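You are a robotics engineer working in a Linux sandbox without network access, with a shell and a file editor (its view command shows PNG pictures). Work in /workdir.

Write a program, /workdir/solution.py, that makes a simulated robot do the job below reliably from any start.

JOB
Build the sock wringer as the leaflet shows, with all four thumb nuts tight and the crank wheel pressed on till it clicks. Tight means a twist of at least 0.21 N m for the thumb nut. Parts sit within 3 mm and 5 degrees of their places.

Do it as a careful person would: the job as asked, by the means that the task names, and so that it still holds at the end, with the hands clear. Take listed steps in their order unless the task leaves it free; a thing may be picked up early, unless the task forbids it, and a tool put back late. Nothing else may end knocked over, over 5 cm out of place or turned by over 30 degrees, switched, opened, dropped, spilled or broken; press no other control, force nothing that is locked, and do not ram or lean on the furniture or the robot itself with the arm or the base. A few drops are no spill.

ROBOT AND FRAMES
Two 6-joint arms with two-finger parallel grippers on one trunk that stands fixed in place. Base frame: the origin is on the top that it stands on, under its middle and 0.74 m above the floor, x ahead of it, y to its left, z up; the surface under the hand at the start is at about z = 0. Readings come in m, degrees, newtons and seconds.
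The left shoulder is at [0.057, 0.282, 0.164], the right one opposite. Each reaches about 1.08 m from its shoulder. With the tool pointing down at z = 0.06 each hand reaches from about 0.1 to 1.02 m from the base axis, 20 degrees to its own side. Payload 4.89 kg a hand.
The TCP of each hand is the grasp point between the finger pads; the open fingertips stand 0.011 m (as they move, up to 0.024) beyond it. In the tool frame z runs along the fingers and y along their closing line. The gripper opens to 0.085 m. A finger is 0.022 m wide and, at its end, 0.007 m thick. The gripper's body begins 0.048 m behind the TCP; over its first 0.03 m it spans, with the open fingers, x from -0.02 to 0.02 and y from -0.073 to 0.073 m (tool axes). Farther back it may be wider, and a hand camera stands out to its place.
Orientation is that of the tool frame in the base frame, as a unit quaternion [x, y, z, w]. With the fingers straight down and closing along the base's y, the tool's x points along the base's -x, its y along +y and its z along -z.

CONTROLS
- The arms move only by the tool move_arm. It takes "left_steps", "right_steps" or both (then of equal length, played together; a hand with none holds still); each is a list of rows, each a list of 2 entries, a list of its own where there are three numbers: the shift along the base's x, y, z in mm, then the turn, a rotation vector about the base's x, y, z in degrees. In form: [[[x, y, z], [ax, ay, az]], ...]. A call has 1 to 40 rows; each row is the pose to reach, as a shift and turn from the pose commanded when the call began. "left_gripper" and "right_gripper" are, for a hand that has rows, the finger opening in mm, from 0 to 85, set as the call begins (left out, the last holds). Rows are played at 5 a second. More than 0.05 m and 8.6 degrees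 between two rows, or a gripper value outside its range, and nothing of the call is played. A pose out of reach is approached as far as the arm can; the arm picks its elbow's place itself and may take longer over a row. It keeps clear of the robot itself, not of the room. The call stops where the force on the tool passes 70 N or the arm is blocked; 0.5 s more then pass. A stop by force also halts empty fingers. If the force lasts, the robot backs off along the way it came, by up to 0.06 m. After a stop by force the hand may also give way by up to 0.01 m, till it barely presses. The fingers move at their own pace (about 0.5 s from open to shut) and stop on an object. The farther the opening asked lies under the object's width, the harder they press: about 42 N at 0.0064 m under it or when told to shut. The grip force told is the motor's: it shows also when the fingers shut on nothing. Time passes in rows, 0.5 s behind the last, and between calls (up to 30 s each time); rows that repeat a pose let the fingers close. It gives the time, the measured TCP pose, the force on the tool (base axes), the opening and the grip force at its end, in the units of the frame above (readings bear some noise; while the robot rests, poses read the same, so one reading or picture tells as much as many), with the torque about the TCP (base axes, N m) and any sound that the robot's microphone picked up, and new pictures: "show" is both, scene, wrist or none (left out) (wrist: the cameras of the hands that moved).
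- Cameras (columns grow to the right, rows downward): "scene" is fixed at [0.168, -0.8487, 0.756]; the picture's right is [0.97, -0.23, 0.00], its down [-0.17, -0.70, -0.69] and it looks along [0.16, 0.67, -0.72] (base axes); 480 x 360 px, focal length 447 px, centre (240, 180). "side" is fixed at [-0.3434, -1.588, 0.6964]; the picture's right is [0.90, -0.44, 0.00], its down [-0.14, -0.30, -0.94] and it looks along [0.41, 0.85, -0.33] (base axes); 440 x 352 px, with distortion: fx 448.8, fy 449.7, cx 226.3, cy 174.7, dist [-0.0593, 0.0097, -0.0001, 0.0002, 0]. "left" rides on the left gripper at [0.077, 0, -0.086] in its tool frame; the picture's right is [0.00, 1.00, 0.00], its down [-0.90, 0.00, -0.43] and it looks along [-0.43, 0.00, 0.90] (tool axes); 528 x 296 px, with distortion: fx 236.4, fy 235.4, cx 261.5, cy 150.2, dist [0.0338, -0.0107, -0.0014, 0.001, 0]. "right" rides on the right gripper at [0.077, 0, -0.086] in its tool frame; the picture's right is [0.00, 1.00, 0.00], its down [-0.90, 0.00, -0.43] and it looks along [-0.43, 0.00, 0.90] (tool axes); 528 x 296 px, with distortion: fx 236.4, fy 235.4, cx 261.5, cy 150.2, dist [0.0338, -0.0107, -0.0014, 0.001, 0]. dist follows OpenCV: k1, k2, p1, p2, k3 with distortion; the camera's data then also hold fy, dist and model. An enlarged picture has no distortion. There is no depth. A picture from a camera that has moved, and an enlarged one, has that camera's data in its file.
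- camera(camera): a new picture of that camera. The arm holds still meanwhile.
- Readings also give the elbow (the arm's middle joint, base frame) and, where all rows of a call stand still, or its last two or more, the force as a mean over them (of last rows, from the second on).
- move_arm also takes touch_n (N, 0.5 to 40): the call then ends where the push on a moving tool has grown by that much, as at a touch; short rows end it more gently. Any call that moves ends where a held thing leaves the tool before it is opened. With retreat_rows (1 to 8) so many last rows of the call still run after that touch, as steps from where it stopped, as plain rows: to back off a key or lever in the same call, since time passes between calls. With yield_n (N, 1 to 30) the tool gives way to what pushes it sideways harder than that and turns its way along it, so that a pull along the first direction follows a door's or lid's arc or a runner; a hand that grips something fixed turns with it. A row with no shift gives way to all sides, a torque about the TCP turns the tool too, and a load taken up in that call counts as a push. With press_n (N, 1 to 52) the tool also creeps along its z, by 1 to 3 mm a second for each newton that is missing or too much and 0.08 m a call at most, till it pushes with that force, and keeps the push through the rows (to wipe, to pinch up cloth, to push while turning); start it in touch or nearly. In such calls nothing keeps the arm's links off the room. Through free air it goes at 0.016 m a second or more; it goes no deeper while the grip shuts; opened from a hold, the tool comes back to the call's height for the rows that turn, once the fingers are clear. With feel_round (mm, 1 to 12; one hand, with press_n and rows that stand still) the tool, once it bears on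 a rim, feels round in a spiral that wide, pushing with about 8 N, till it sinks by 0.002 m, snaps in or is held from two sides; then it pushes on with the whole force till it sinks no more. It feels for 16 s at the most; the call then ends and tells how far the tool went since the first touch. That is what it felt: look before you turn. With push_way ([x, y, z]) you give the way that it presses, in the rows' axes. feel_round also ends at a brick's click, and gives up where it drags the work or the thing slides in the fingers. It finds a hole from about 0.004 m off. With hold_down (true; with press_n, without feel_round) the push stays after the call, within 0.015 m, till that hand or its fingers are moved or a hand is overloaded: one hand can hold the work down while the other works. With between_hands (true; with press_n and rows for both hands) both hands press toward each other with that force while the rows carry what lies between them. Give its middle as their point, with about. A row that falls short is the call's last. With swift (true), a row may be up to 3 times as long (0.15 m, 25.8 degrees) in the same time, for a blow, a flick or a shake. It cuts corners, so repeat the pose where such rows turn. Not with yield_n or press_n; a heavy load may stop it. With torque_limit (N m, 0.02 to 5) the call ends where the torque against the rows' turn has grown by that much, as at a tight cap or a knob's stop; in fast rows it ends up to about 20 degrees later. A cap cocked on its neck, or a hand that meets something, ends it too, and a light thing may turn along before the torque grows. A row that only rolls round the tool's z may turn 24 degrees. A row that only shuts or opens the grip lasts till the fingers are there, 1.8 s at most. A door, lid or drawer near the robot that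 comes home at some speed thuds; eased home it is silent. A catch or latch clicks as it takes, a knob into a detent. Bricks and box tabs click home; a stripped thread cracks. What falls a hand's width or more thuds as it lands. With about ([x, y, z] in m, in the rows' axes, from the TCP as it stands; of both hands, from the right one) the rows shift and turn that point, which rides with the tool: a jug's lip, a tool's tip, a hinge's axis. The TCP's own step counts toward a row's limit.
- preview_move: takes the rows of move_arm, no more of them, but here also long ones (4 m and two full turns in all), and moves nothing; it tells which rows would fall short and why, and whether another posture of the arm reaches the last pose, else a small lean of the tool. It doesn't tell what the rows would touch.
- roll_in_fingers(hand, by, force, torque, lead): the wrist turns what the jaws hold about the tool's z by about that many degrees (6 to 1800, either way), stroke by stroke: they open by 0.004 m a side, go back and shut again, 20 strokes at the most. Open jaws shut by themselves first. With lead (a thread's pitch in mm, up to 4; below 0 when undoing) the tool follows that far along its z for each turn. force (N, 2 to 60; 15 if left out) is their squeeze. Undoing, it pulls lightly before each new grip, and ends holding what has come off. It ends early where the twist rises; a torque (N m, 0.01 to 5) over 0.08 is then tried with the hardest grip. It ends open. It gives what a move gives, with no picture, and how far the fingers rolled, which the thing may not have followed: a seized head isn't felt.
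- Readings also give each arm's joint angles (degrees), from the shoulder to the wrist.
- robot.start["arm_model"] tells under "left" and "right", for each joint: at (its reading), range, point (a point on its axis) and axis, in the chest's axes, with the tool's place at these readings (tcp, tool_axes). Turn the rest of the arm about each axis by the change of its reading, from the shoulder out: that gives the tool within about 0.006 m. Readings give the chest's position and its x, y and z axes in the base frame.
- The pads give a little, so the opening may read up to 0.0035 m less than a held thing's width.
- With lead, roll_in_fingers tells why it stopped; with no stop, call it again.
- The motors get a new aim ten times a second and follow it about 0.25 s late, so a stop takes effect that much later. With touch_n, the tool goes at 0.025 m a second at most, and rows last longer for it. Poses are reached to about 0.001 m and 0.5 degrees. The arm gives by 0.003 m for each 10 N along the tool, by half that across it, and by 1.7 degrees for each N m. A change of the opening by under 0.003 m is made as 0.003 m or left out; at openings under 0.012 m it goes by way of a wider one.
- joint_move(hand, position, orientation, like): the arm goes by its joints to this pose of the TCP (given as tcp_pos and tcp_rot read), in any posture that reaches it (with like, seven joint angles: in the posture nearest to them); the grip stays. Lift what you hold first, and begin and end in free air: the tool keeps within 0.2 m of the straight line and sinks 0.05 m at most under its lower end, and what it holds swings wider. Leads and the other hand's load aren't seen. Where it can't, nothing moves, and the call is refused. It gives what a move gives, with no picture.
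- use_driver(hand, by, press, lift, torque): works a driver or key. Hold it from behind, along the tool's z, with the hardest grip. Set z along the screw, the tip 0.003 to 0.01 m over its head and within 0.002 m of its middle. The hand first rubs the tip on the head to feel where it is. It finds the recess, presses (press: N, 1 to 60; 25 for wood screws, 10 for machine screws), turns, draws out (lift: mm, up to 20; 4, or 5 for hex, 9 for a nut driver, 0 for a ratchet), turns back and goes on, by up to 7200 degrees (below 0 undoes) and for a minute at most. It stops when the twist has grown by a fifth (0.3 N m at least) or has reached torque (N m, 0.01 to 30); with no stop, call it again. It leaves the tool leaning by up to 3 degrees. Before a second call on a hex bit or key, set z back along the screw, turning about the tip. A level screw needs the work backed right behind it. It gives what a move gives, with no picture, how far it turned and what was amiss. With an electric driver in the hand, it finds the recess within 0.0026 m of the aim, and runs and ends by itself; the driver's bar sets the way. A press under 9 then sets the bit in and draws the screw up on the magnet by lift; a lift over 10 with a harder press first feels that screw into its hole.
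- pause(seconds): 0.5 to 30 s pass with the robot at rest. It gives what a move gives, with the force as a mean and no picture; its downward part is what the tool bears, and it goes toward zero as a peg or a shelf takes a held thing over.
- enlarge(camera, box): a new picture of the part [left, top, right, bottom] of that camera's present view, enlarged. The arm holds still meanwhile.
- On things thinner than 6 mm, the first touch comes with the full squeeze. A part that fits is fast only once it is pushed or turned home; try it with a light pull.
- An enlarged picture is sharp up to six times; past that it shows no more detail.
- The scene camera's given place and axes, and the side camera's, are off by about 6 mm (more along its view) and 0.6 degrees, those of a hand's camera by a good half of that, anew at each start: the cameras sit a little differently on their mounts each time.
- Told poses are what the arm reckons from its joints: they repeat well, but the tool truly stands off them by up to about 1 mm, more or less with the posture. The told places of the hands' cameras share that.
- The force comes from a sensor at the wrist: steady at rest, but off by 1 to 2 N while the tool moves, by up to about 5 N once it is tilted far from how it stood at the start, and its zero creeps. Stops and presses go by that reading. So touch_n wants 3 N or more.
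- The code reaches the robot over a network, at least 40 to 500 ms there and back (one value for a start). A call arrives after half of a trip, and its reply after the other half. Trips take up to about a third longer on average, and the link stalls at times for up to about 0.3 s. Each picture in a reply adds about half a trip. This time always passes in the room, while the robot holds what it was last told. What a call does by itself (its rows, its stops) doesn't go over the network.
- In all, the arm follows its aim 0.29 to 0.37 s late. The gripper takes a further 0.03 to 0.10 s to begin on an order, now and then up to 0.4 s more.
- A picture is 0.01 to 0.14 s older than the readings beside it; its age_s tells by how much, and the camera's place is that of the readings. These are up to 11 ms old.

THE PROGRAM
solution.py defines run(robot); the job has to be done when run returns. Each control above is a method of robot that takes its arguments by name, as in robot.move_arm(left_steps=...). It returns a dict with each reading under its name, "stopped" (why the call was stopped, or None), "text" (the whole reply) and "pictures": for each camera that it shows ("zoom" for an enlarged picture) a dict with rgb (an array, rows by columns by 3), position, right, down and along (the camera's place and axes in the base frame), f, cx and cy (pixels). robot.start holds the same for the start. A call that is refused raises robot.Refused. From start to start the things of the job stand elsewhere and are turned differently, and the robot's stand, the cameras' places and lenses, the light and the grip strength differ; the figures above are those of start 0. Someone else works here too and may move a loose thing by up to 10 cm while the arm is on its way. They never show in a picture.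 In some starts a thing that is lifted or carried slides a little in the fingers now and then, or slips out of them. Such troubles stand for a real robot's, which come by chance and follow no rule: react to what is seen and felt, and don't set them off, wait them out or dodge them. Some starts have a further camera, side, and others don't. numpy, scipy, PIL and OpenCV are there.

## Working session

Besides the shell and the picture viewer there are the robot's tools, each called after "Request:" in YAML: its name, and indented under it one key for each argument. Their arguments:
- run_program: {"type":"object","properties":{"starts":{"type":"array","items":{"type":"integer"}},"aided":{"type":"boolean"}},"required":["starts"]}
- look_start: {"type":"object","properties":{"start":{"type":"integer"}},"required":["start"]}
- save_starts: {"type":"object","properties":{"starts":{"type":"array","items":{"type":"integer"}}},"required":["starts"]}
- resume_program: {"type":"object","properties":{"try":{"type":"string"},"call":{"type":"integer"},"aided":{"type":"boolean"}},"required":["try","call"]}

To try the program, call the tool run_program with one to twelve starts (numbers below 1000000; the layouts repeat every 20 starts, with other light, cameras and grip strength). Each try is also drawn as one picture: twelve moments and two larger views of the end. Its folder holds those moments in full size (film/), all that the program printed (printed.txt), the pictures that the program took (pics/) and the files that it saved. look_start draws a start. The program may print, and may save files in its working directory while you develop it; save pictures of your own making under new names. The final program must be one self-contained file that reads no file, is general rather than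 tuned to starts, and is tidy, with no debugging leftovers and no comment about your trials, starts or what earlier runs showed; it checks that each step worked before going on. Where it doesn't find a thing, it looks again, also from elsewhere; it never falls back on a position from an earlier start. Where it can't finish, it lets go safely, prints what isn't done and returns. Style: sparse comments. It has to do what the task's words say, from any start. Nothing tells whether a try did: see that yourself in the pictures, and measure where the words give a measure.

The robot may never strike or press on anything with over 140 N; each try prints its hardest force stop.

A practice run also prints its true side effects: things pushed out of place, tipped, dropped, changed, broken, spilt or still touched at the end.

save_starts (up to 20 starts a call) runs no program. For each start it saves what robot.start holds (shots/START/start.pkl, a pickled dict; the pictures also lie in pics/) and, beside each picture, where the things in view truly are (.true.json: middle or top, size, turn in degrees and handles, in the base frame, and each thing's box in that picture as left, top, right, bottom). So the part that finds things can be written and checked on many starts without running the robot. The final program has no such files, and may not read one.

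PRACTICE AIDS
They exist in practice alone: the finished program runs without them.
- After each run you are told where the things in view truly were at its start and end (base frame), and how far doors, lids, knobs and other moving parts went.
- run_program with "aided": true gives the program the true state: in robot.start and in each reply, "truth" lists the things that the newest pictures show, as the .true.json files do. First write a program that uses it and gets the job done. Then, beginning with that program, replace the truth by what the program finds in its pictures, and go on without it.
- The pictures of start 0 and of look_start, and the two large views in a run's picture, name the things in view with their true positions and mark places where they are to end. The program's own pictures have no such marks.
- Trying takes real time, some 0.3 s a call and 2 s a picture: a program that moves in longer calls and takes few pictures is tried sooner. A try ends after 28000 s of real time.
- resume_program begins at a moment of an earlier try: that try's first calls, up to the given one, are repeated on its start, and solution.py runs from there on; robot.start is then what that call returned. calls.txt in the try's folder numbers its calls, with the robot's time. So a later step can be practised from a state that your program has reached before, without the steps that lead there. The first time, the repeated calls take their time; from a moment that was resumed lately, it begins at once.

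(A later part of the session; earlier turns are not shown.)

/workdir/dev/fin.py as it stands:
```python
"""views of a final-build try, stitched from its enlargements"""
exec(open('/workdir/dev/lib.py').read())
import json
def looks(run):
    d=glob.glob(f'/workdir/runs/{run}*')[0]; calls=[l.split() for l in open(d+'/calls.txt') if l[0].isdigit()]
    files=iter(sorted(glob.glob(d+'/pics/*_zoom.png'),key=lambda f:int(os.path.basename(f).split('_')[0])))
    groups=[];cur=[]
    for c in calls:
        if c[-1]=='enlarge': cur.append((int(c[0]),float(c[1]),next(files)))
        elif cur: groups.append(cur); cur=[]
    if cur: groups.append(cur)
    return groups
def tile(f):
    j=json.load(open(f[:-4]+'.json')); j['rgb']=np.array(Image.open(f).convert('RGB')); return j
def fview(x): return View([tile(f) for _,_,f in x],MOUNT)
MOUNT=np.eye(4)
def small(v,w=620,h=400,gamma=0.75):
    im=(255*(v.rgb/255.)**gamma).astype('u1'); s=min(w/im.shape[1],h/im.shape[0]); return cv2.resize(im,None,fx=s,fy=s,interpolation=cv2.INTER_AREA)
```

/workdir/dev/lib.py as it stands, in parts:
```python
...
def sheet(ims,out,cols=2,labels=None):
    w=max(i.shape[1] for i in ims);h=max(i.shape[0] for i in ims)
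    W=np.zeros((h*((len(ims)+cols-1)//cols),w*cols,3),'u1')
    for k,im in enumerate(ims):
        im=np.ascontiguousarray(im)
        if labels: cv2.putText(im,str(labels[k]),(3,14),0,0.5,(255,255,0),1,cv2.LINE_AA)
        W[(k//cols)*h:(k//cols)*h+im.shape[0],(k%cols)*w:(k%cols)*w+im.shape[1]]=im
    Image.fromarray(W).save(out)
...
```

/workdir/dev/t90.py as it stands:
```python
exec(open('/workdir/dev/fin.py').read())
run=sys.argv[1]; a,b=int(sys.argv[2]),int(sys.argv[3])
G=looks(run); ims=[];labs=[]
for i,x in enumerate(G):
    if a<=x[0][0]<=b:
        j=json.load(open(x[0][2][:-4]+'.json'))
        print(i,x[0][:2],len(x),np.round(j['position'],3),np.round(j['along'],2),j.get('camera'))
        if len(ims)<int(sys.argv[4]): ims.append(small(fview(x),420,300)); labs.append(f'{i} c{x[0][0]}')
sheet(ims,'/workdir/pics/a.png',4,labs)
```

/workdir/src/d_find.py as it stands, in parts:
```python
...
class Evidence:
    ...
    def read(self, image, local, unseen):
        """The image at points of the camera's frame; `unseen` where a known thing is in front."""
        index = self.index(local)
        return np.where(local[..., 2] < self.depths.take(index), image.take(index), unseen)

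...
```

View /workdir/pics/a.png

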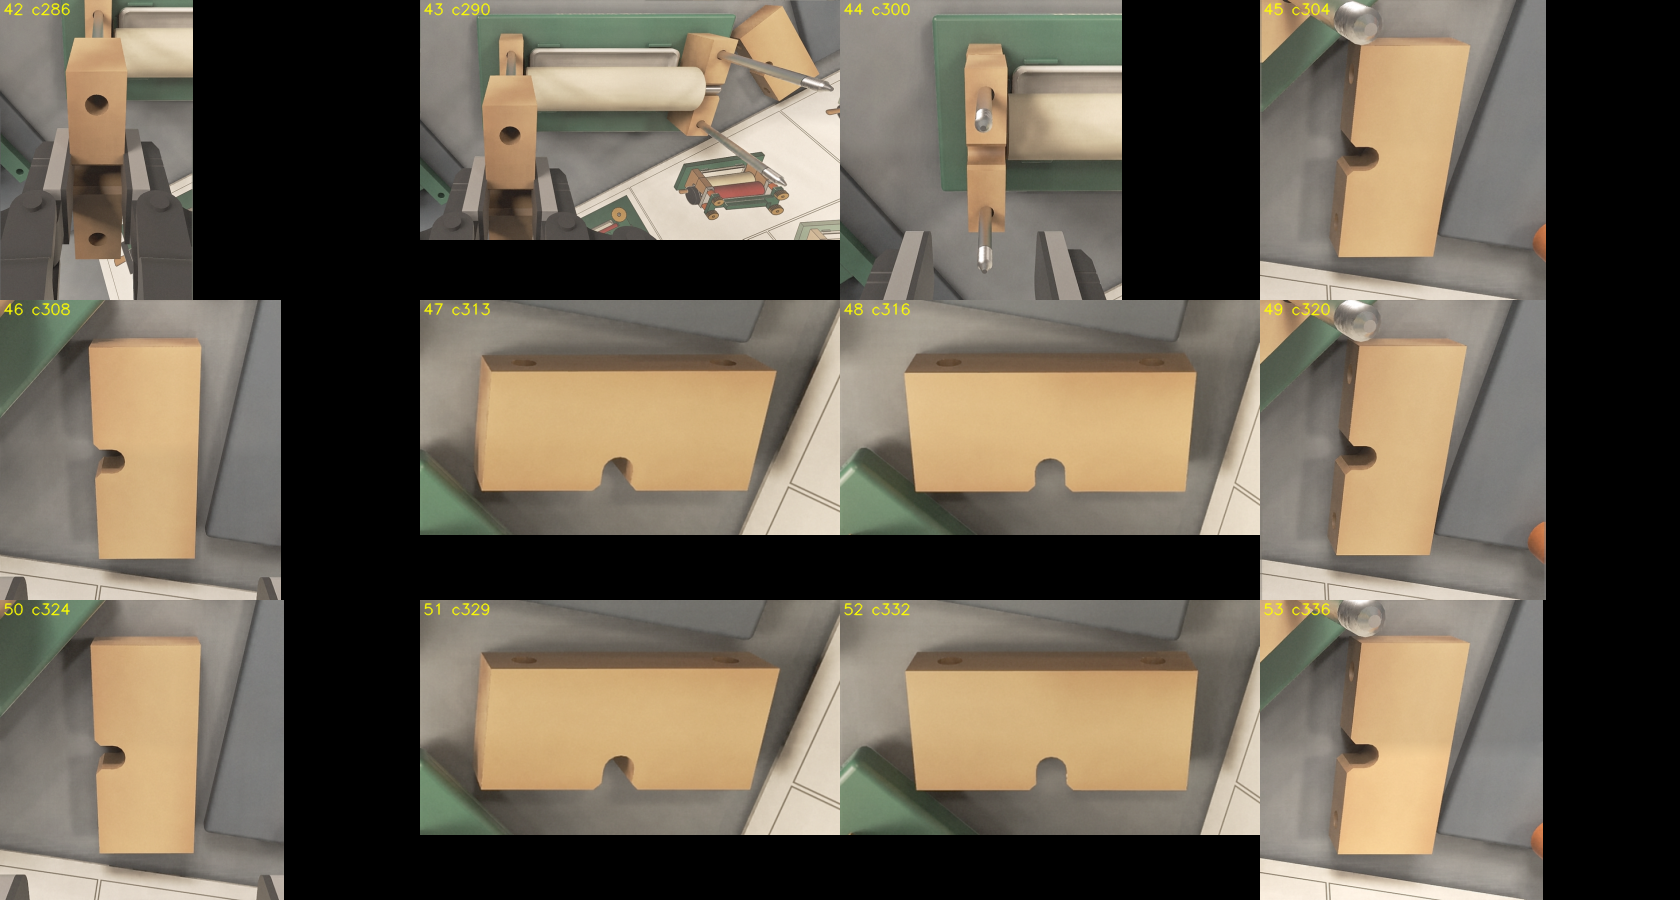

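```bash
cd /workdir; cat > dev/t91.py <<'E'
import sys,glob
d=glob.glob(f'/workdir/runs/{sys.argv[1]}*')[0]; a,b=int(sys.argv[2]),int(sys.argv[3]); out=[];last=None
for l in open(d+'/calls.txt'):
    w=l.split()
    if w[0].isdigit() and a<=int(w[0])<=b:
        k={'move_arm':'m','pause':'p','enlarge':'e','roll_in_fingers':'ROLL','preview_move':'v'}.get(w[3],w[3])
        if k=='e' and last=='e': continue
        if k=='p': continue
        out.append(f'{k}{w[0]}' + (f'@{float(w[1]):.0f}' if k!='e' else '')); last=k
print(' '.join(out))
E
grep -n roll runs/045_start165/calls.txt | tail -3; grep -n roll runs/045_start169/calls.txt | tail -8;  grep -n roll runs/045_start172/calls.txt | tail -3; ls runs/045_start165/film
```

```text
966:966 1902.1 s roll_in_fingers
969:969 1966.2 s roll_in_fingers
971:971 2001.7 s roll_in_fingers
666:666 1274.9 s roll_in_fingers
668:668 1310.3 s roll_in_fingers
816:816 1642.5 s roll_in_fingers
818:818 1706.1 s roll_in_fingers
820:820 1742.0 s roll_in_fingers
967:967 2103.8 s roll_in_fingers
969:969 2167.8 s roll_in_fingers
971:971 2204.0 s roll_in_fingers
1139:1139 2140.2 s roll_in_fingers
1141:1141 2201.9 s roll_in_fingers
1144:1144 2238.1 s roll_in_fingers
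00_0s.png
01_74s.png
02_168s.png
03_277s.png
04_429s.png
05_656s.png
06_998s.png
07_1240s.png
08_1601s.png
09_2003s.png
10_2732s.png
11_3152s.png
```

```bash
cd /workdir; cat dev/x9.py; cat dev/t89.py; sed -n 1,30p dev/t87.py
```

```text
import os,pickle
_START=int(os.getcwd().split('start')[-1]); _WHAT='bridge' if _START==152 else 'tray'
_init0=Job.__init__
def _init1(self,robot):
    first=pickle.load(open(f'/workdir/shots/{_START}/start.pkl','rb')); now=robot.start
    robot.start=first; _init0(self,robot)
    self.arms['left'].readings.update({k:v for k,v in now.items() if k!='pictures'})
    for a in self.arms.values(): a.aim=a.pose
Job.__init__=_init1
_sort=Bench.sort_boards
def _sort1(self,views):
    _sort(self,views)
    if _START==152:
        self.things=[t for t in self.things if t.name not in('base','leaflet')]+[Thing('base',placed(turn(EZ,-92),(0.342,0.017,0))),Thing('leaflet',placed(turn(EZ,1.5)@turn(EY,30),(0.5975,0.0195,0.1291)))]
    for _,n,places in STEPS:
        if n==_WHAT: break
        self.things+=[Thing(n,self.base.pose@s,s) for s in places]
Bench.sort_boards=_sort1
_undone=Job.undone
Job.undone=lambda self:[s for s in _undone(self) if s[1]==_WHAT]
exec(open('/workdir/dev/t63.py').read().split("if __name__=='__main__':\n  for s in map")[0])
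for s in map(int,sys.argv[1:]):
    runs=[os.path.basename(r) for r in sorted(glob.glob('/workdir/runs/03[4-7]*')) if int(r.split('start')[1])%20==s]
    job=first_job(runs[-1]); t=time.time(); o=whole(job); print(s,'%.0fs'%(time.time()-t),' || '.join(o),flush=True)
"""dry run: flipped tray / bridge at random places"""
exec(open('/workdir/dev/t62.py').read().split("if __name__")[0])
def scene_for(s,name):
    runs=[os.path.basename(r) for r in sorted(glob.glob('/workdir/runs/03[4-7]*')) if int(r.split('start')[1])%20==s]
    job=first_job(runs[-1]+'/' if False else runs[-1])
    for _,n,places in STEPS:
        if n==name: break
        for seat in places:
            part=next((t for t in job.named(n) if t.loose),None)
            if part is None: part=Thing(n,seat); job.things.append(part)
            part.seat=seat; part.pose=job.base.pose@seat
    return job,places
def dry2(job,part,places):
    seq=[]; name=part.name
    for n in range(6):
        t=time.time(); _,m=job.choose([part],job.goals(name,places))
        if m is None: return seq+['FAIL(%d beds) at %s'%(len(job.beds(part)),show(part.pose))]
        seq.append('%s%.0f:%.0f>%.0f %s%.0f (%.0f,%.0f) c%.1f (%.0fs)'%(m.arm.name[0],m.grasp.width*1000,tilt(part.pose@m.grasp.pose),tilt(m.target.pose@m.grasp.pose),'F' if m.target.final else 'S',angle(m.target.pose[:3,2],EZ),*m.target.pose[:2,3]*1000,m.cost,time.time()-t))
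        if m.target.final: return seq
        part.pose=m.target.pose if m.target.landing is None else m.target.landing; part.setbacks.append('moved')
    return seq+['LOOP']
if __name__=='__main__':
  name=sys.argv[1]
  for s in map(int,sys.argv[2:]):
    rnd=np.random.default_rng(s)
    for k in range(2):
        job,places=scene_for(s,name); part=job.named(name)[0]; home=part.pose[:3,3].copy()
        for _ in range(300):
            f=rnd.uniform(0,1); p=home*(1-f)+job.base.pose[:3,3]*f+rnd.normal(size=3)*0.05
            T=resting(part.shape,turn(EZ,rnd.uniform(0,360))@OVER,p[0],p[1],0)
```

```bash
cd /workdir; python3 dev/t91.py 045_start165 971 1140; python3 dev/t90.py 045_start165 971 1140 16
```

```text
ROLL971@2002 m972@2003 m973@2005 m974@2016 e976 m978@2020 e980 v982@2028 m983@2030 m984@2032 m985@2035 m986@2036 m987@2039 m988@2047 e990 m999@2052 m1000@2058 m1001@2059 m1002@2062 m1003@2065 e1005 m1011@2072 e1013 m1017@2076 e1019 m1023@2080 e1025 m1029@2084 e1031 m1035@2089 m1036@2094 e1038 m1040@2097 e1042 v1048@2106 m1049@2107 m1050@2109 m1051@2112 m1052@2114 m1053@2116 m1054@2117 m1055@2119 m1056@2121 m1057@2126 m1058@2129 e1060 m1066@2134 e1068 m1072@2138 e1074 m1078@2142 e1080 m1084@2146 e1086 m1090@2153 m1091@2158 e1093 m1095@2161 e1097 v1099@2167 m1100@2169 m1101@2171 m1102@2174 m1103@2176 m1104@2177 m1105@2179 m1106@2180 m1107@2182 m1108@2187 m1109@2191 e1111 m1117@2196 e1119 m1123@2200 e1125 m1129@2204 e1131 m1135@2208 e1137
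149 (976, 2017.2) 2 [ 0.33  -0.478  0.251] [ 0.37 -0.21 -0.9 ] None
150 (980, 2021.0) 2 [ 0.223 -0.581  0.185] [ 0.7  -0.06 -0.71] None
151 (990, 2048.2) 6 [0.276 0.025 0.192] [ 0.48 -0.33 -0.81] None
152 (997, 2050.6) 2 [0.276 0.025 0.192] [ 0.48 -0.33 -0.81] None
153 (1005, 2066.6) 6 [ 0.344 -0.134  0.45 ] [ 0.23 -0.   -0.97] None
154 (1013, 2073.1) 4 [ 0.234 -0.584  0.411] [ 0.57  0.   -0.82] None
155 (1019, 2077.3) 4 [ 0.344 -0.452  0.41 ] [ 0.28 -0.36 -0.89] None
156 (1025, 2081.3) 4 [ 0.454 -0.583  0.42 ] [-0.03 -0.   -1.  ] None
157 (1031, 2085.3) 4 [ 0.345 -0.713  0.411] [ 0.28  0.35 -0.89] None
158 (1038, 2095.0) 2 [0.418 0.06  0.31 ] [ 0.01 -0.43 -0.9 ] None
159 (1042, 2098.4) 3 [0.338 0.101 0.255] [ 0.02 -0.64 -0.77] None
160 (1046, 2100.3) 2 [0.338 0.101 0.255] [ 0.02 -0.64 -0.77] None
161 (1060, 2130.4) 6 [ 0.344 -0.134  0.45 ] [ 0.23 -0.   -0.97] None
162 (1068, 2135.6) 4 [ 0.212 -0.02   0.41 ] [ 0.57 -0.01 -0.82] None
163 (1074, 2139.6) 4 [0.322 0.11  0.409] [ 0.28 -0.36 -0.89] None
164 (1080, 2143.6) 4 [ 0.432 -0.02   0.42 ] [-0.03 -0.   -1.  ] None
165 (1086, 2147.7) 4 [ 0.322 -0.15   0.41 ] [ 0.28  0.35 -0.89] None
166 (1093, 2159.0) 2 [0.422 0.062 0.307] [ 0.   -0.43 -0.9 ] None
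167 (1097, 2162.5) 2 [0.345 0.127 0.233] [-0.01 -0.75 -0.67] None
168 (1111, 2192.3) 6 [ 0.344 -0.135  0.45 ] [ 0.22 -0.   -0.97] None
169 (1119, 2197.4) 4 [ 0.212 -0.018  0.41 ] [ 0.57 -0.01 -0.82] None
170 (1125, 2201.5) 4 [0.322 0.111 0.41 ] [ 0.28 -0.36 -0.89] None
171 (1131, 2205.5) 4 [ 0.432 -0.019  0.42 ] [-0.03 -0.   -1.  ] None
172 (1137, 2209.6) 4 [ 0.323 -0.148  0.41 ] [ 0.28  0.35 -0.9 ] None
```

View /workdir/pics/a.png

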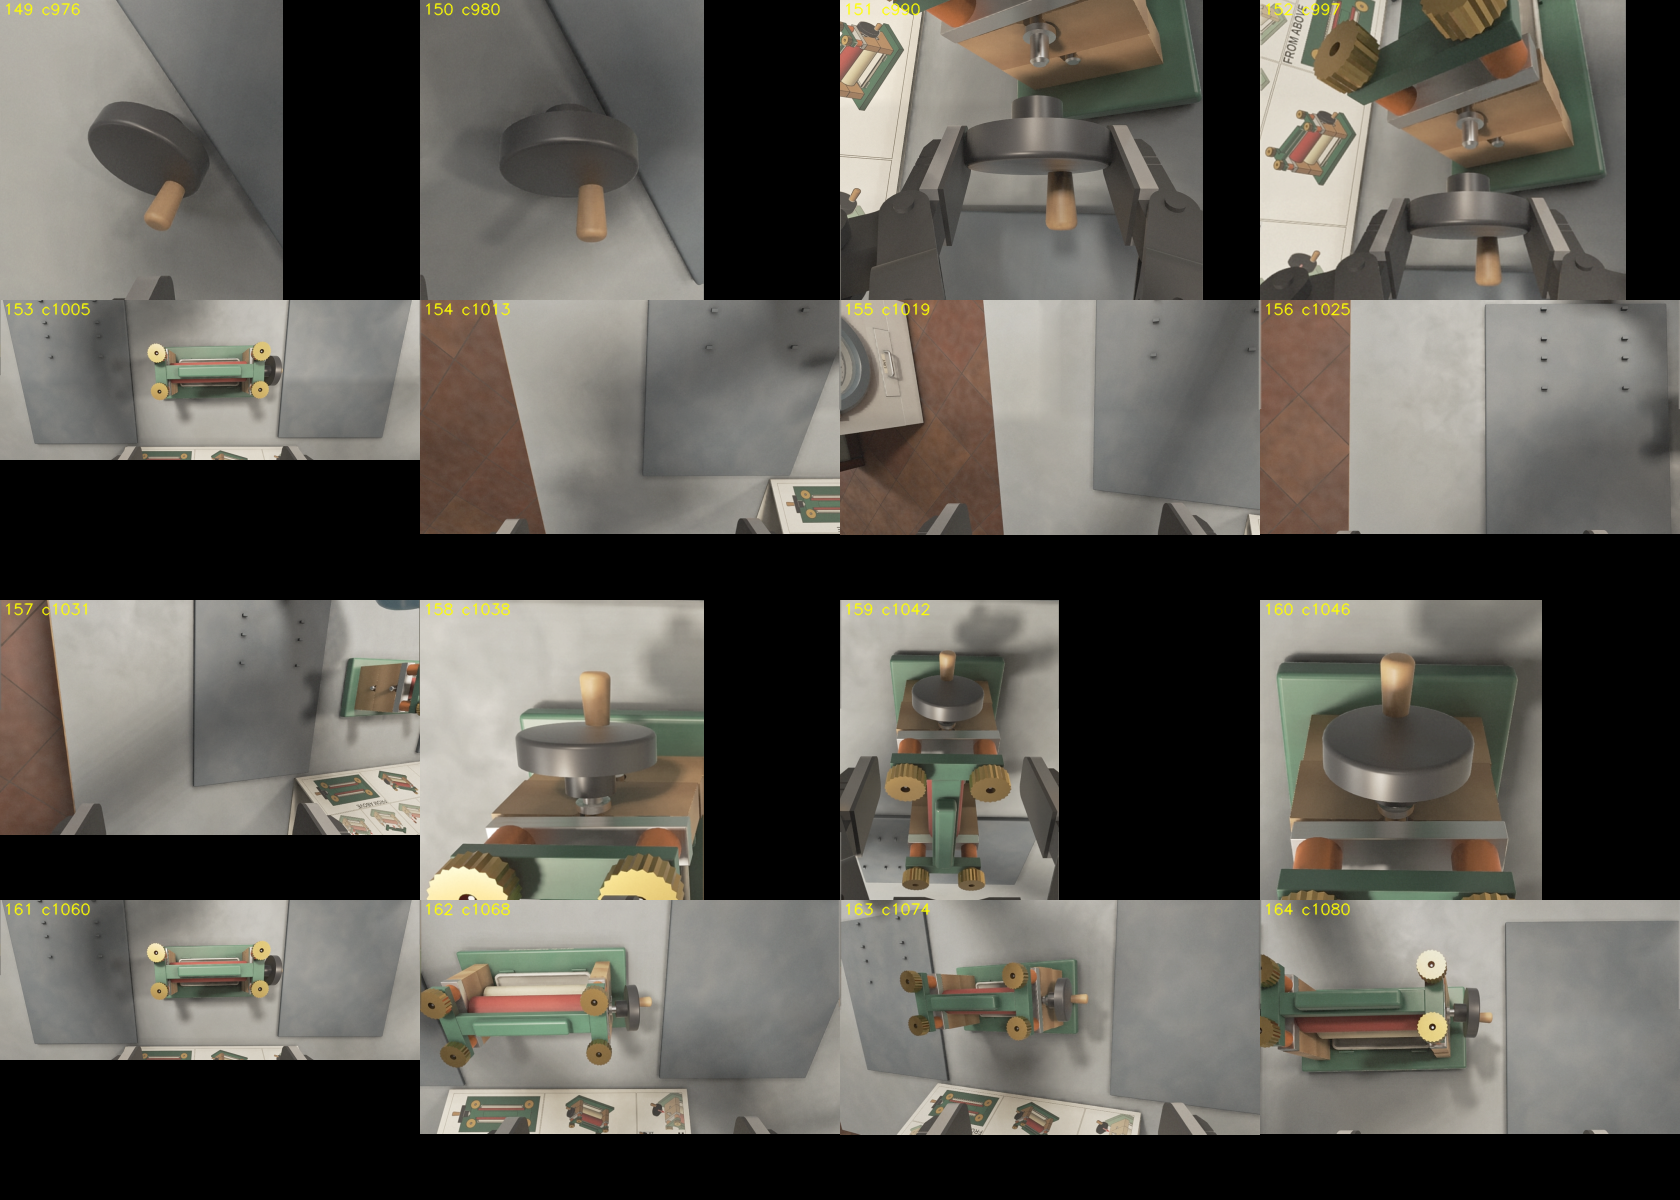

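```bash
cd /workdir; python3 dev/t91.py 045_start172 1144 1300; python3 dev/t90.py 045_start172 1144 1300 20; cp pics/a.png pics/b.png
```

```text
ROLL1144@2238 m1145@2239 m1146@2242 m1147@2255 m1148@2259 e1150 m1152@2263 e1154 v1156@2275 m1157@2276 m1158@2278 m1159@2280 m1160@2283 m1161@2284 m1162@2286 m1163@2293 e1165 m1178@2299 m1179@2305 m1180@2306 m1181@2309 e1183 m1189@2316 m1190@2320 m1191@2322 m1192@2324 m1193@2328 m1194@2331 m1195@2332 m1196@2334 m1197@2336 m1198@2337 m1199@2342 m1200@2346 e1202 m1208@2353 m1209@2357 e1211 m1215@2362 e1217 m1221@2366 e1223 m1227@2370 e1229 m1233@2398 m1234@2403 e1236 m1242@2410 m1243@2414 e1245 m1249@2418 e1251 m1255@2422 e1257 m1261@2426 e1263 m1267@2432 m1268@2436 e1270 m1276@2444 m1277@2448 e1279 m1283@2452 e1285 m1289@2456 e1291 m1295@2460 e1297
170 (1150, 2260.3) 2 [ 0.537 -0.456  0.25 ] [ 0.11  0.42 -0.9 ] None
171 (1154, 2264.7) 2 [ 0.499 -0.288  0.22 ] [-0.08 -0.32 -0.95] None
172 (1165, 2293.9) 6 [ 0.338 -0.25   0.097] [-0.05  0.95 -0.32] None
173 (1172, 2296.6) 6 [ 0.338 -0.25   0.097] [-0.05  0.95 -0.32] None
174 (1183, 2309.8) 6 [ 0.356 -0.287  0.166] [-0.05  0.95 -0.32] None
175 (1202, 2347.2) 6 [0.342 0.017 0.45 ] [ 0.23 -0.   -0.97] None
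176 (1211, 2358.6) 4 [ 0.21  -0.096  0.409] [ 0.58 -0.   -0.82] None
177 (1217, 2362.8) 4 [0.32  0.034 0.409] [ 0.29 -0.35 -0.89] None
178 (1223, 2367.0) 4 [ 0.429 -0.096  0.419] [-0.02 -0.   -1.  ] None
179 (1229, 2371.2) 4 [ 0.32  -0.226  0.408] [ 0.29  0.35 -0.89] None
180 (1236, 2403.8) 6 [0.342 0.018 0.45 ] [ 0.24 -0.   -0.97] None
181 (1245, 2414.9) 4 [ 0.214 -0.13   0.409] [ 0.58 -0.   -0.82] None
182 (1251, 2419.1) 4 [0.325 0.001 0.408] [ 0.29 -0.36 -0.89] None
183 (1257, 2423.2) 4 [ 0.435 -0.13   0.419] [-0.02  0.   -1.  ] None
184 (1263, 2427.4) 4 [ 0.325 -0.259  0.408] [ 0.29  0.35 -0.89] None
185 (1270, 2437.5) 6 [0.342 0.017 0.45 ] [ 0.23 -0.   -0.97] None
186 (1279, 2448.8) 4 [ 0.215 -0.128  0.409] [ 0.58 -0.01 -0.82] None
187 (1285, 2453.0) 4 [0.325 0.001 0.408] [ 0.3  -0.36 -0.89] None
188 (1291, 2457.1) 4 [ 0.435 -0.129  0.418] [-0.02 -0.   -1.  ] None
189 (1297, 2461.3) 4 [ 0.325 -0.258  0.409] [ 0.29  0.35 -0.89] None
```

View /workdir/pics/b.png

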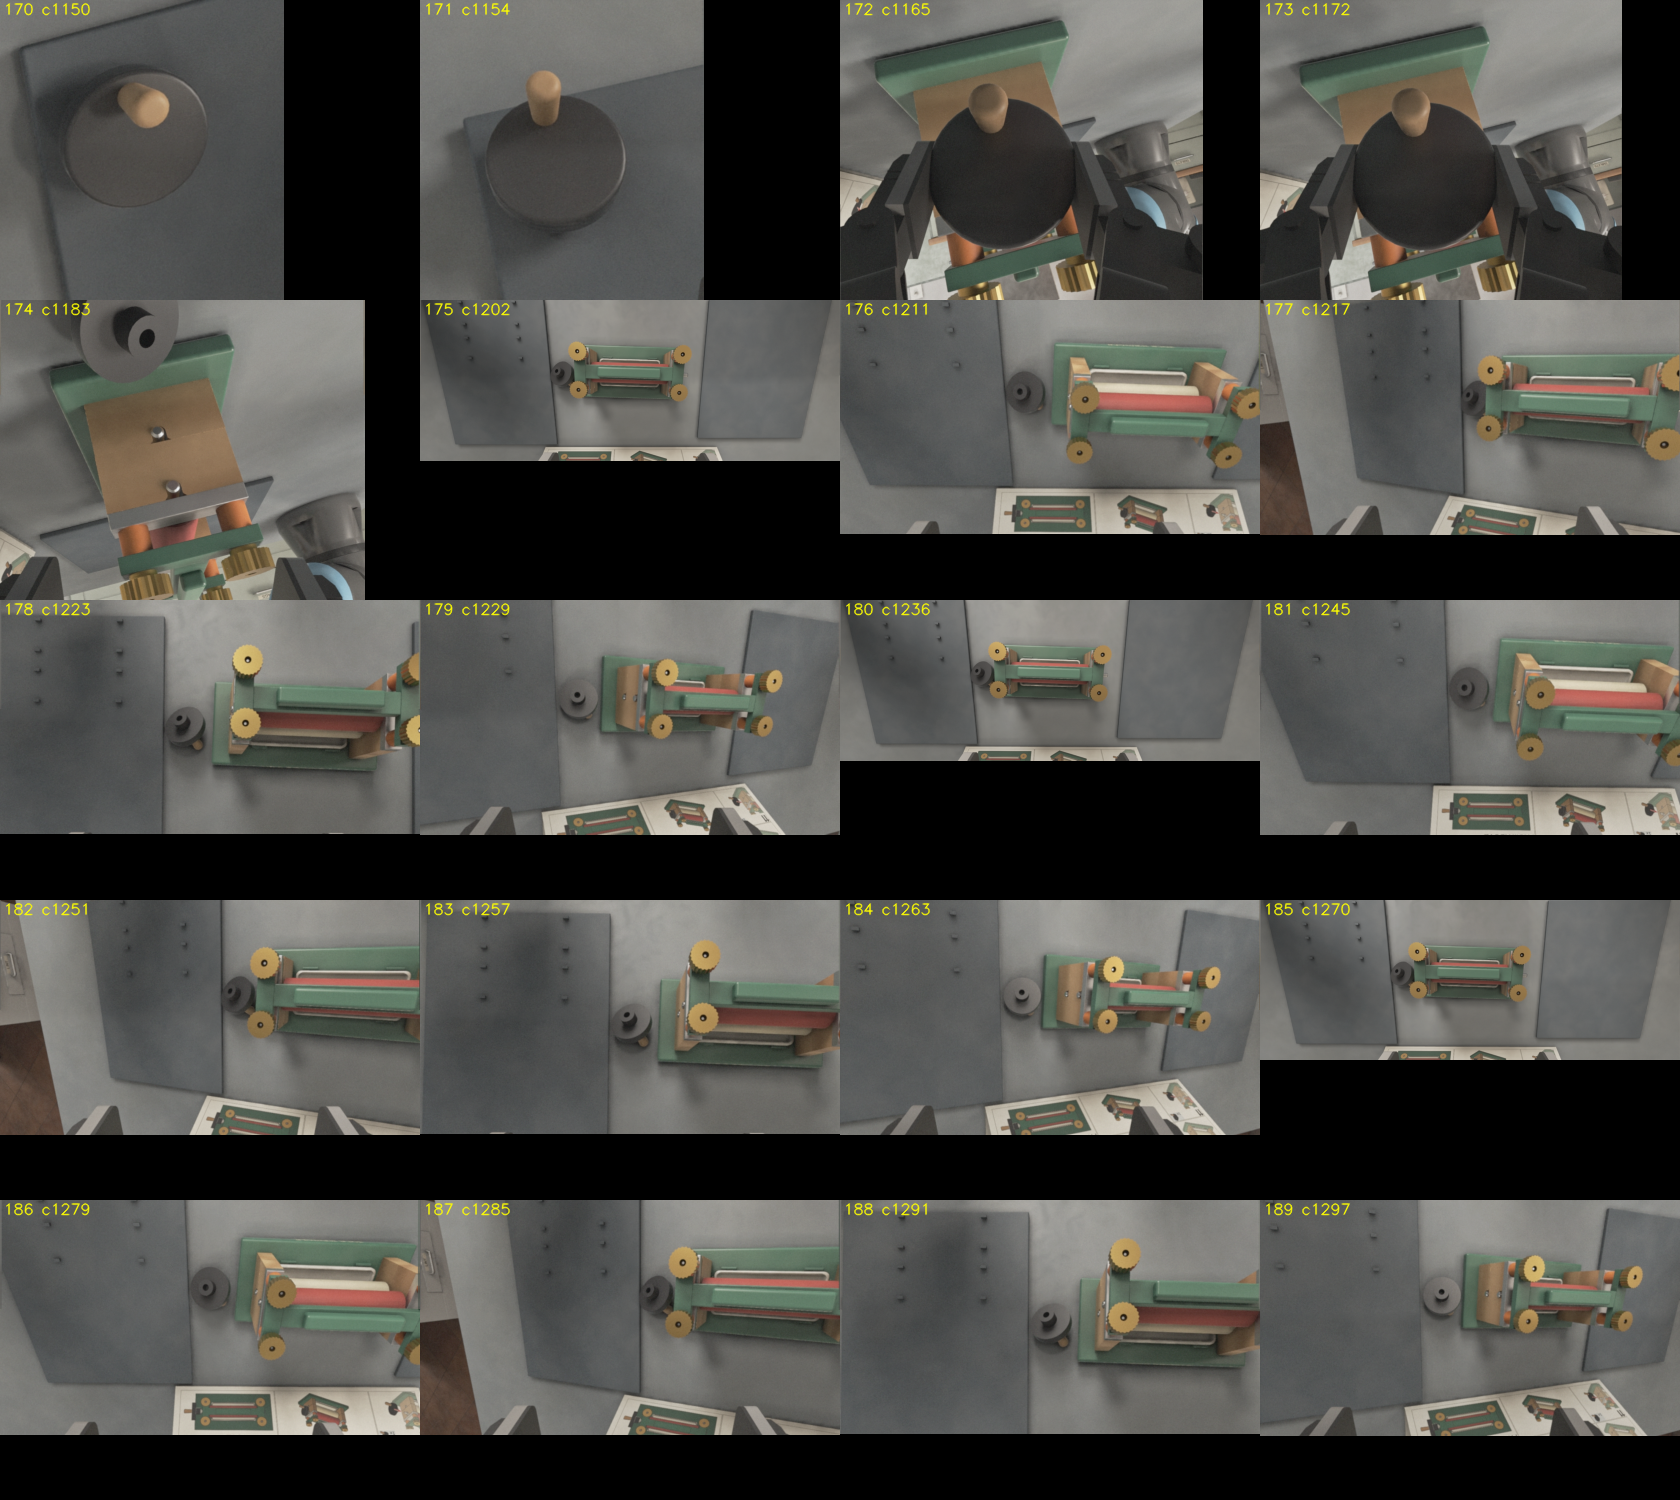

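```bash
cd /workdir; python3 - <<'E'
exec(open('/workdir/dev/fin.py').read())
G=looks('045_start172'); ims=[];labs=[]
for i,x in enumerate(G):
    if i<40 or i>110: continue
    v=fview(x); r=v.rgb.astype(int); red=((r[...,0]>1.6*r[...,1])&(r[...,0]>1.6*r[...,2])&(r[...,0]>90)&(r[...,1]<1.25*r[...,2])).mean()
    if red>0.02 and len(ims)<28: ims.append(small(v,420,260)); labs.append(f'{i} c{x[0][0]}')
sheet(ims,'/workdir/pics/a.png',4,labs)
E
grep -n "roller" src/b_shapes.py src/d_find.py | head -20
```

```text
src/b_shapes.py:230:def make_roller(driven):
src/b_shapes.py:309:    "roller board": Kind(make_board(320, 250), 1, SLATE, [(EX, 0, 180)]),
src/b_shapes.py:311:    "drive roller": Kind(make_roller(True), 1, ((0.7, -0.09, -0.5), (0.35, 0.16, 1.5)), [(EY, 90, 360)], True, OVER),
src/b_shapes.py:312:    "lower roller": Kind(make_roller(False), 1, ((0.11, -0.2, 0.1), (0.09, 0.11, 1.2)), [(EY, 90, 180)], True),
src/b_shapes.py:325:BOARDS = ("roller board", "parts board")
```

View /workdir/pics/a.png

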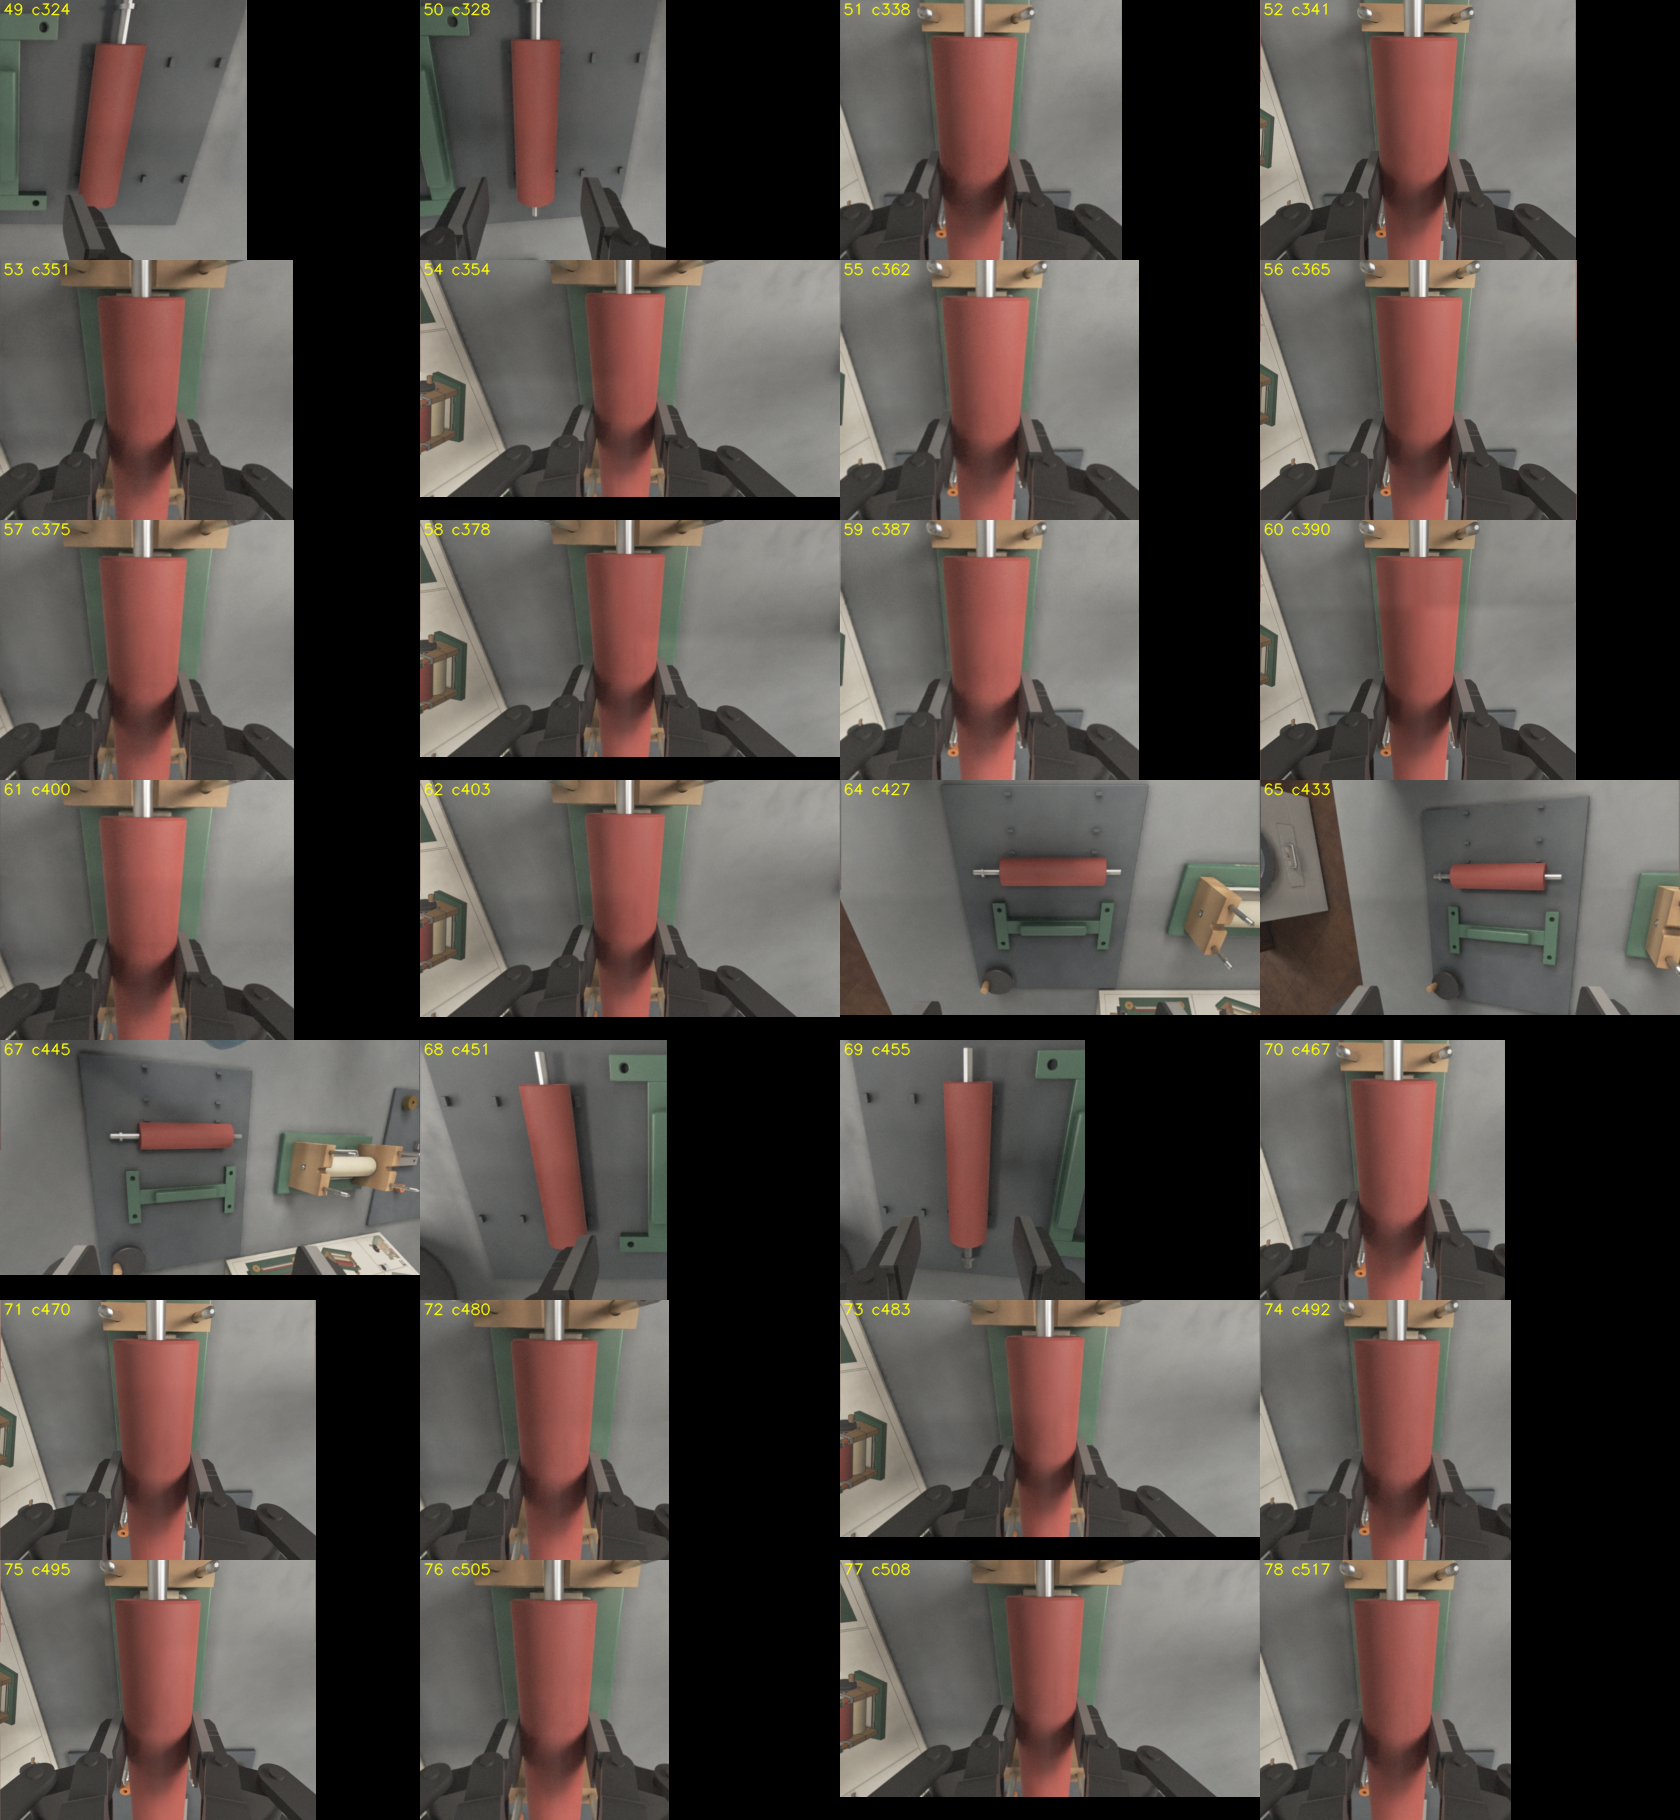

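```bash
cd /workdir; sed -n 226,250p src/b_shapes.py; sed -n 286,295p src/e_arm.py; python3 dev/t91.py 045_start172 320 640;  python3 - <<'E'
exec(open('/workdir/dev/fin.py').read())
G=looks('045_start172'); ims=[];labs=[]
for i in [48,63,66,79,80,81,82,83,84,85,86,87,88,89,90,91,92,93,94,95]:
    x=G[i]; v=fview(x); ims.append(small(v,420,260)); labs.append(f'{i} c{x[0][0]}')
sheet(ims,'/workdir/pics/a.png',4,labs)
E
```

```text
    s.holes([(0, 0)], (-7.5, 7.5), 3.25, weight=3)
    return s.done()


def make_roller(driven):
    s = Shape(4)
    end = 107 if driven else 91
    s.drum(0, 0, -69, 69, 17.9, fillet=1.8)
    s.drum(0, 0, -91, end, 4, rims=(False, False), skin=False, sides=False)
    s.outline(0, 0, -89, end - 2, 3.8, 3.8, 0.5)
    for z, face in ((-91, -1), (end, 1)):
        s.ring(np.array([0, 0, z]), 3.8, face, weight=0.5, fillet=1.5)
    if driven:
        s.drum(0, 0, 91.5, 94.5, 7, skin=False)
    return s.done()


def make_bridge():
    s = Shape(4)
    for side in (-1, 1):
        s.box((side * STUD_X, 0, 0), (18, 80, 10))
        for face in (-1, 1):
            s.line((-71, side * 11, face * 5), (71, side * 11, face * 5), side * EY, face * EZ)
    s.box((0, 0, 0), (150, 22, 10), edges=False)
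    s.box((0, 0, 9), (100, 16, 16), fillet=2)
    def calibrate(self):
        """Learns how the camera sits on its mount from a view of the open fingers."""
        self.mount = np.eye(4)
        view = self.look(apply(self.pose, PADS.cloud * 1.1), 4.5)
        view.covers = []
        pads = find_pads(view, self.pose)
        if pads.support > 0.6:
            self.mount = inv(view.pose) @ self.pose @ inv(pads.pose) @ view.pose
        return pads.support > 0.6

e320 m321@460 m322@465 e324 m326@468 e328 v330@471 m331@472 m332@474 m333@477 m334@480 m335@482 m336@486 e338 m347@491 m348@493 m349@497 e351 m358@502 m359@504 m360@506 e362 m371@512 m372@513 m373@517 e375 m382@522 m383@524 m384@525 m385@528 e387 m396@533 m397@535 m398@538 e400 m407@544 m408@545 m409@547 m410@549 m411@554 m412@557 m413@559 m414@561 m415@566 m416@570 e418 m424@577 m425@580 e427 m431@584 e433 m437@588 e439 m443@593 e445 m449@601 e451 m453@604 e455 v457@607 m458@609 m459@611 m460@612 m461@615 m462@617 m463@619 m464@626 m465@628 e467 m476@634 m477@636 m478@640 e480 m487@645 m488@646 m489@648 m490@650 e492 m501@656 m502@657 m503@661 e505 m512@667 m513@668 m514@670 m515@672 e517 m526@678 m527@680 m528@683 e530 m537@689 m538@690 m539@692 m540@694 m541@701 m542@704 m543@708 m544@709 m545@711 m546@715 m547@719 e549 m555@726 m556@729 e558 m562@733 e564 m568@738 e570 m574@742 e576 m580@750 e582 m584@753 e586 v588@756 m589@757 m590@759 m591@762 m592@764 m593@766 m594@773 m595@775 e597 m606@781 m607@785 e609 m616@790 m617@794 m618@796 m619@798 e621 m623@806 m624@810 e626 m628@814 e630 v639@819 m640@820
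```

View /workdir/pics/a.png

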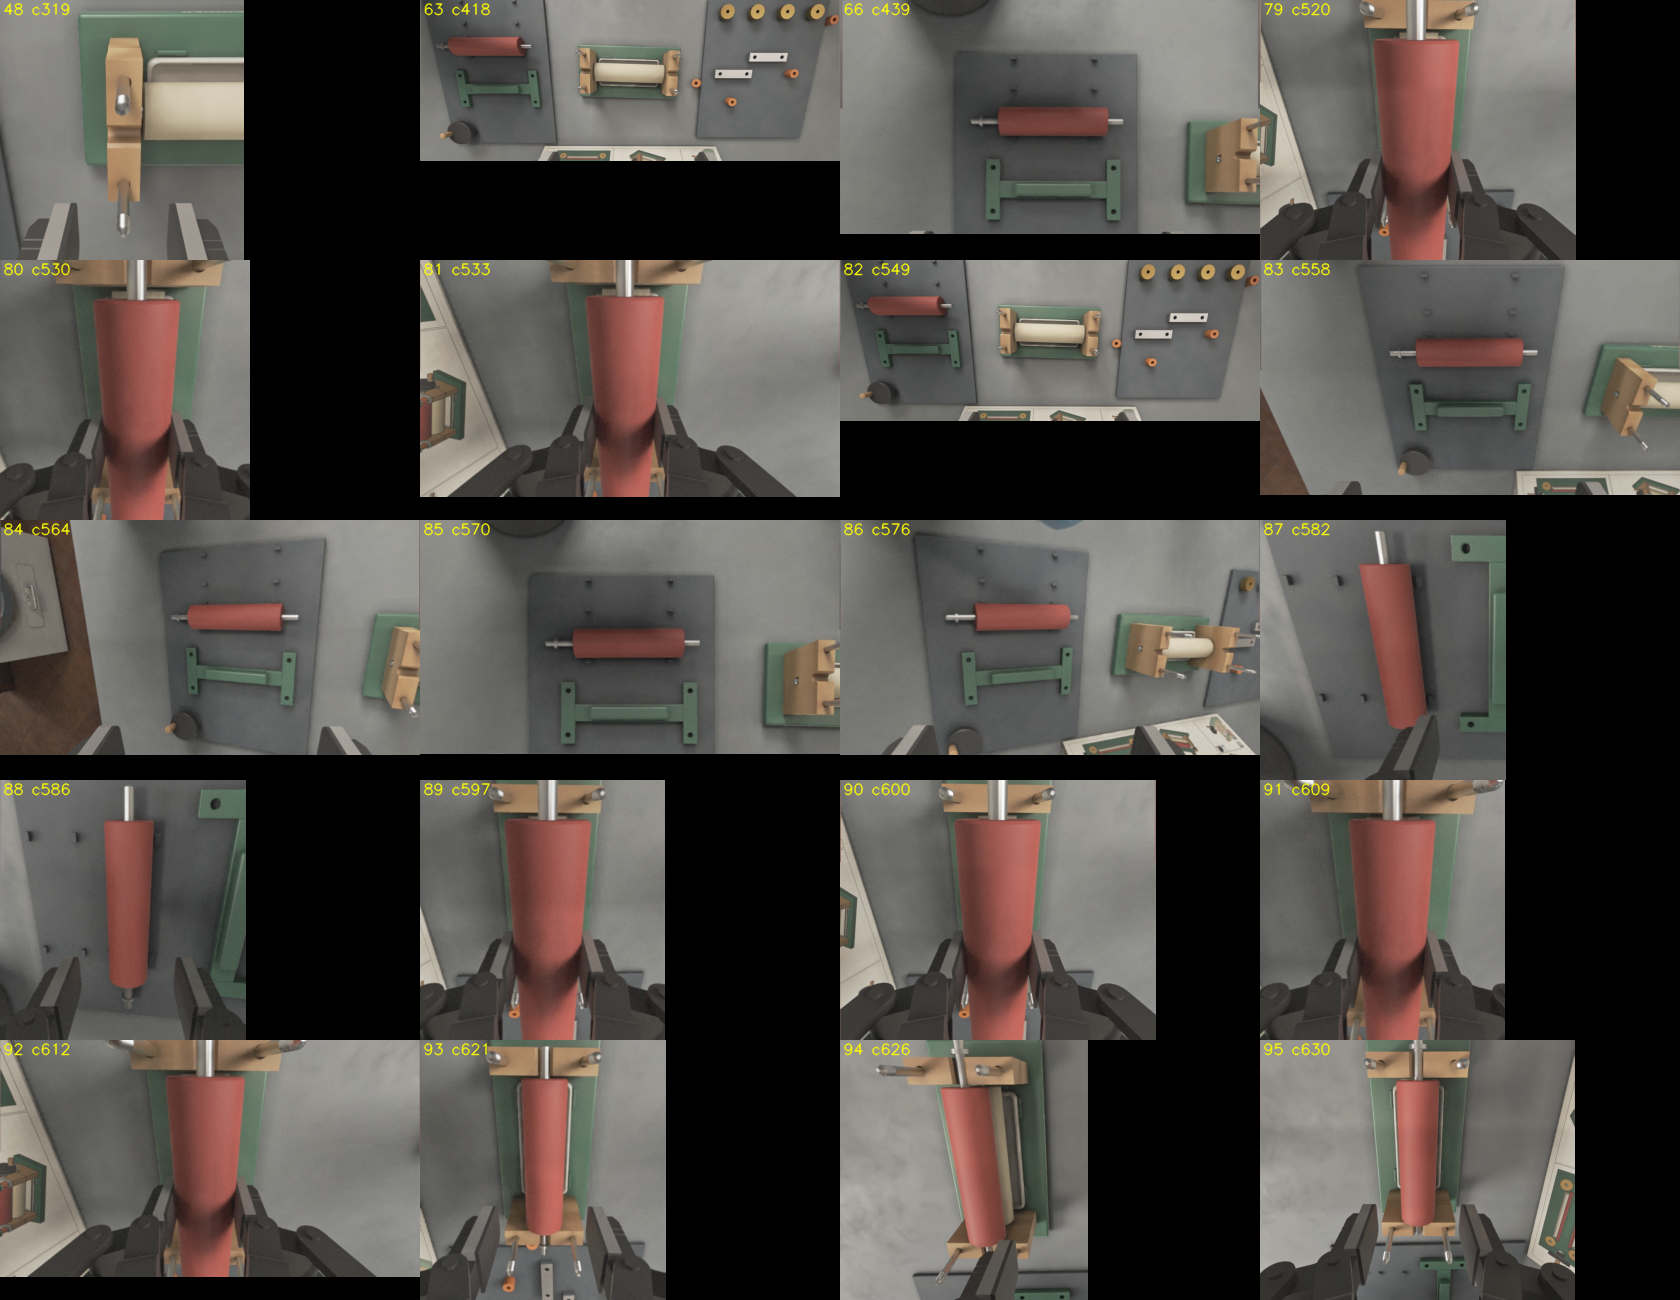

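Request:
save_starts:
  starts: [165,169,171,172]

```text
shots/165: start.pkl, pics/000_scene.true.json, pics/000_right.true.json, pics/000_left.true.json, pics/000_side.true.json
shots/169: start.pkl, pics/000_scene.true.json, pics/000_right.true.json, pics/000_left.true.json, pics/000_side.true.json
shots/171: start.pkl, pics/000_scene.true.json, pics/000_right.true.json, pics/000_left.true.json, pics/000_side.true.json
shots/172: start.pkl, pics/000_scene.true.json, pics/000_right.true.json, pics/000_left.true.json, pics/000_side.true.json
```

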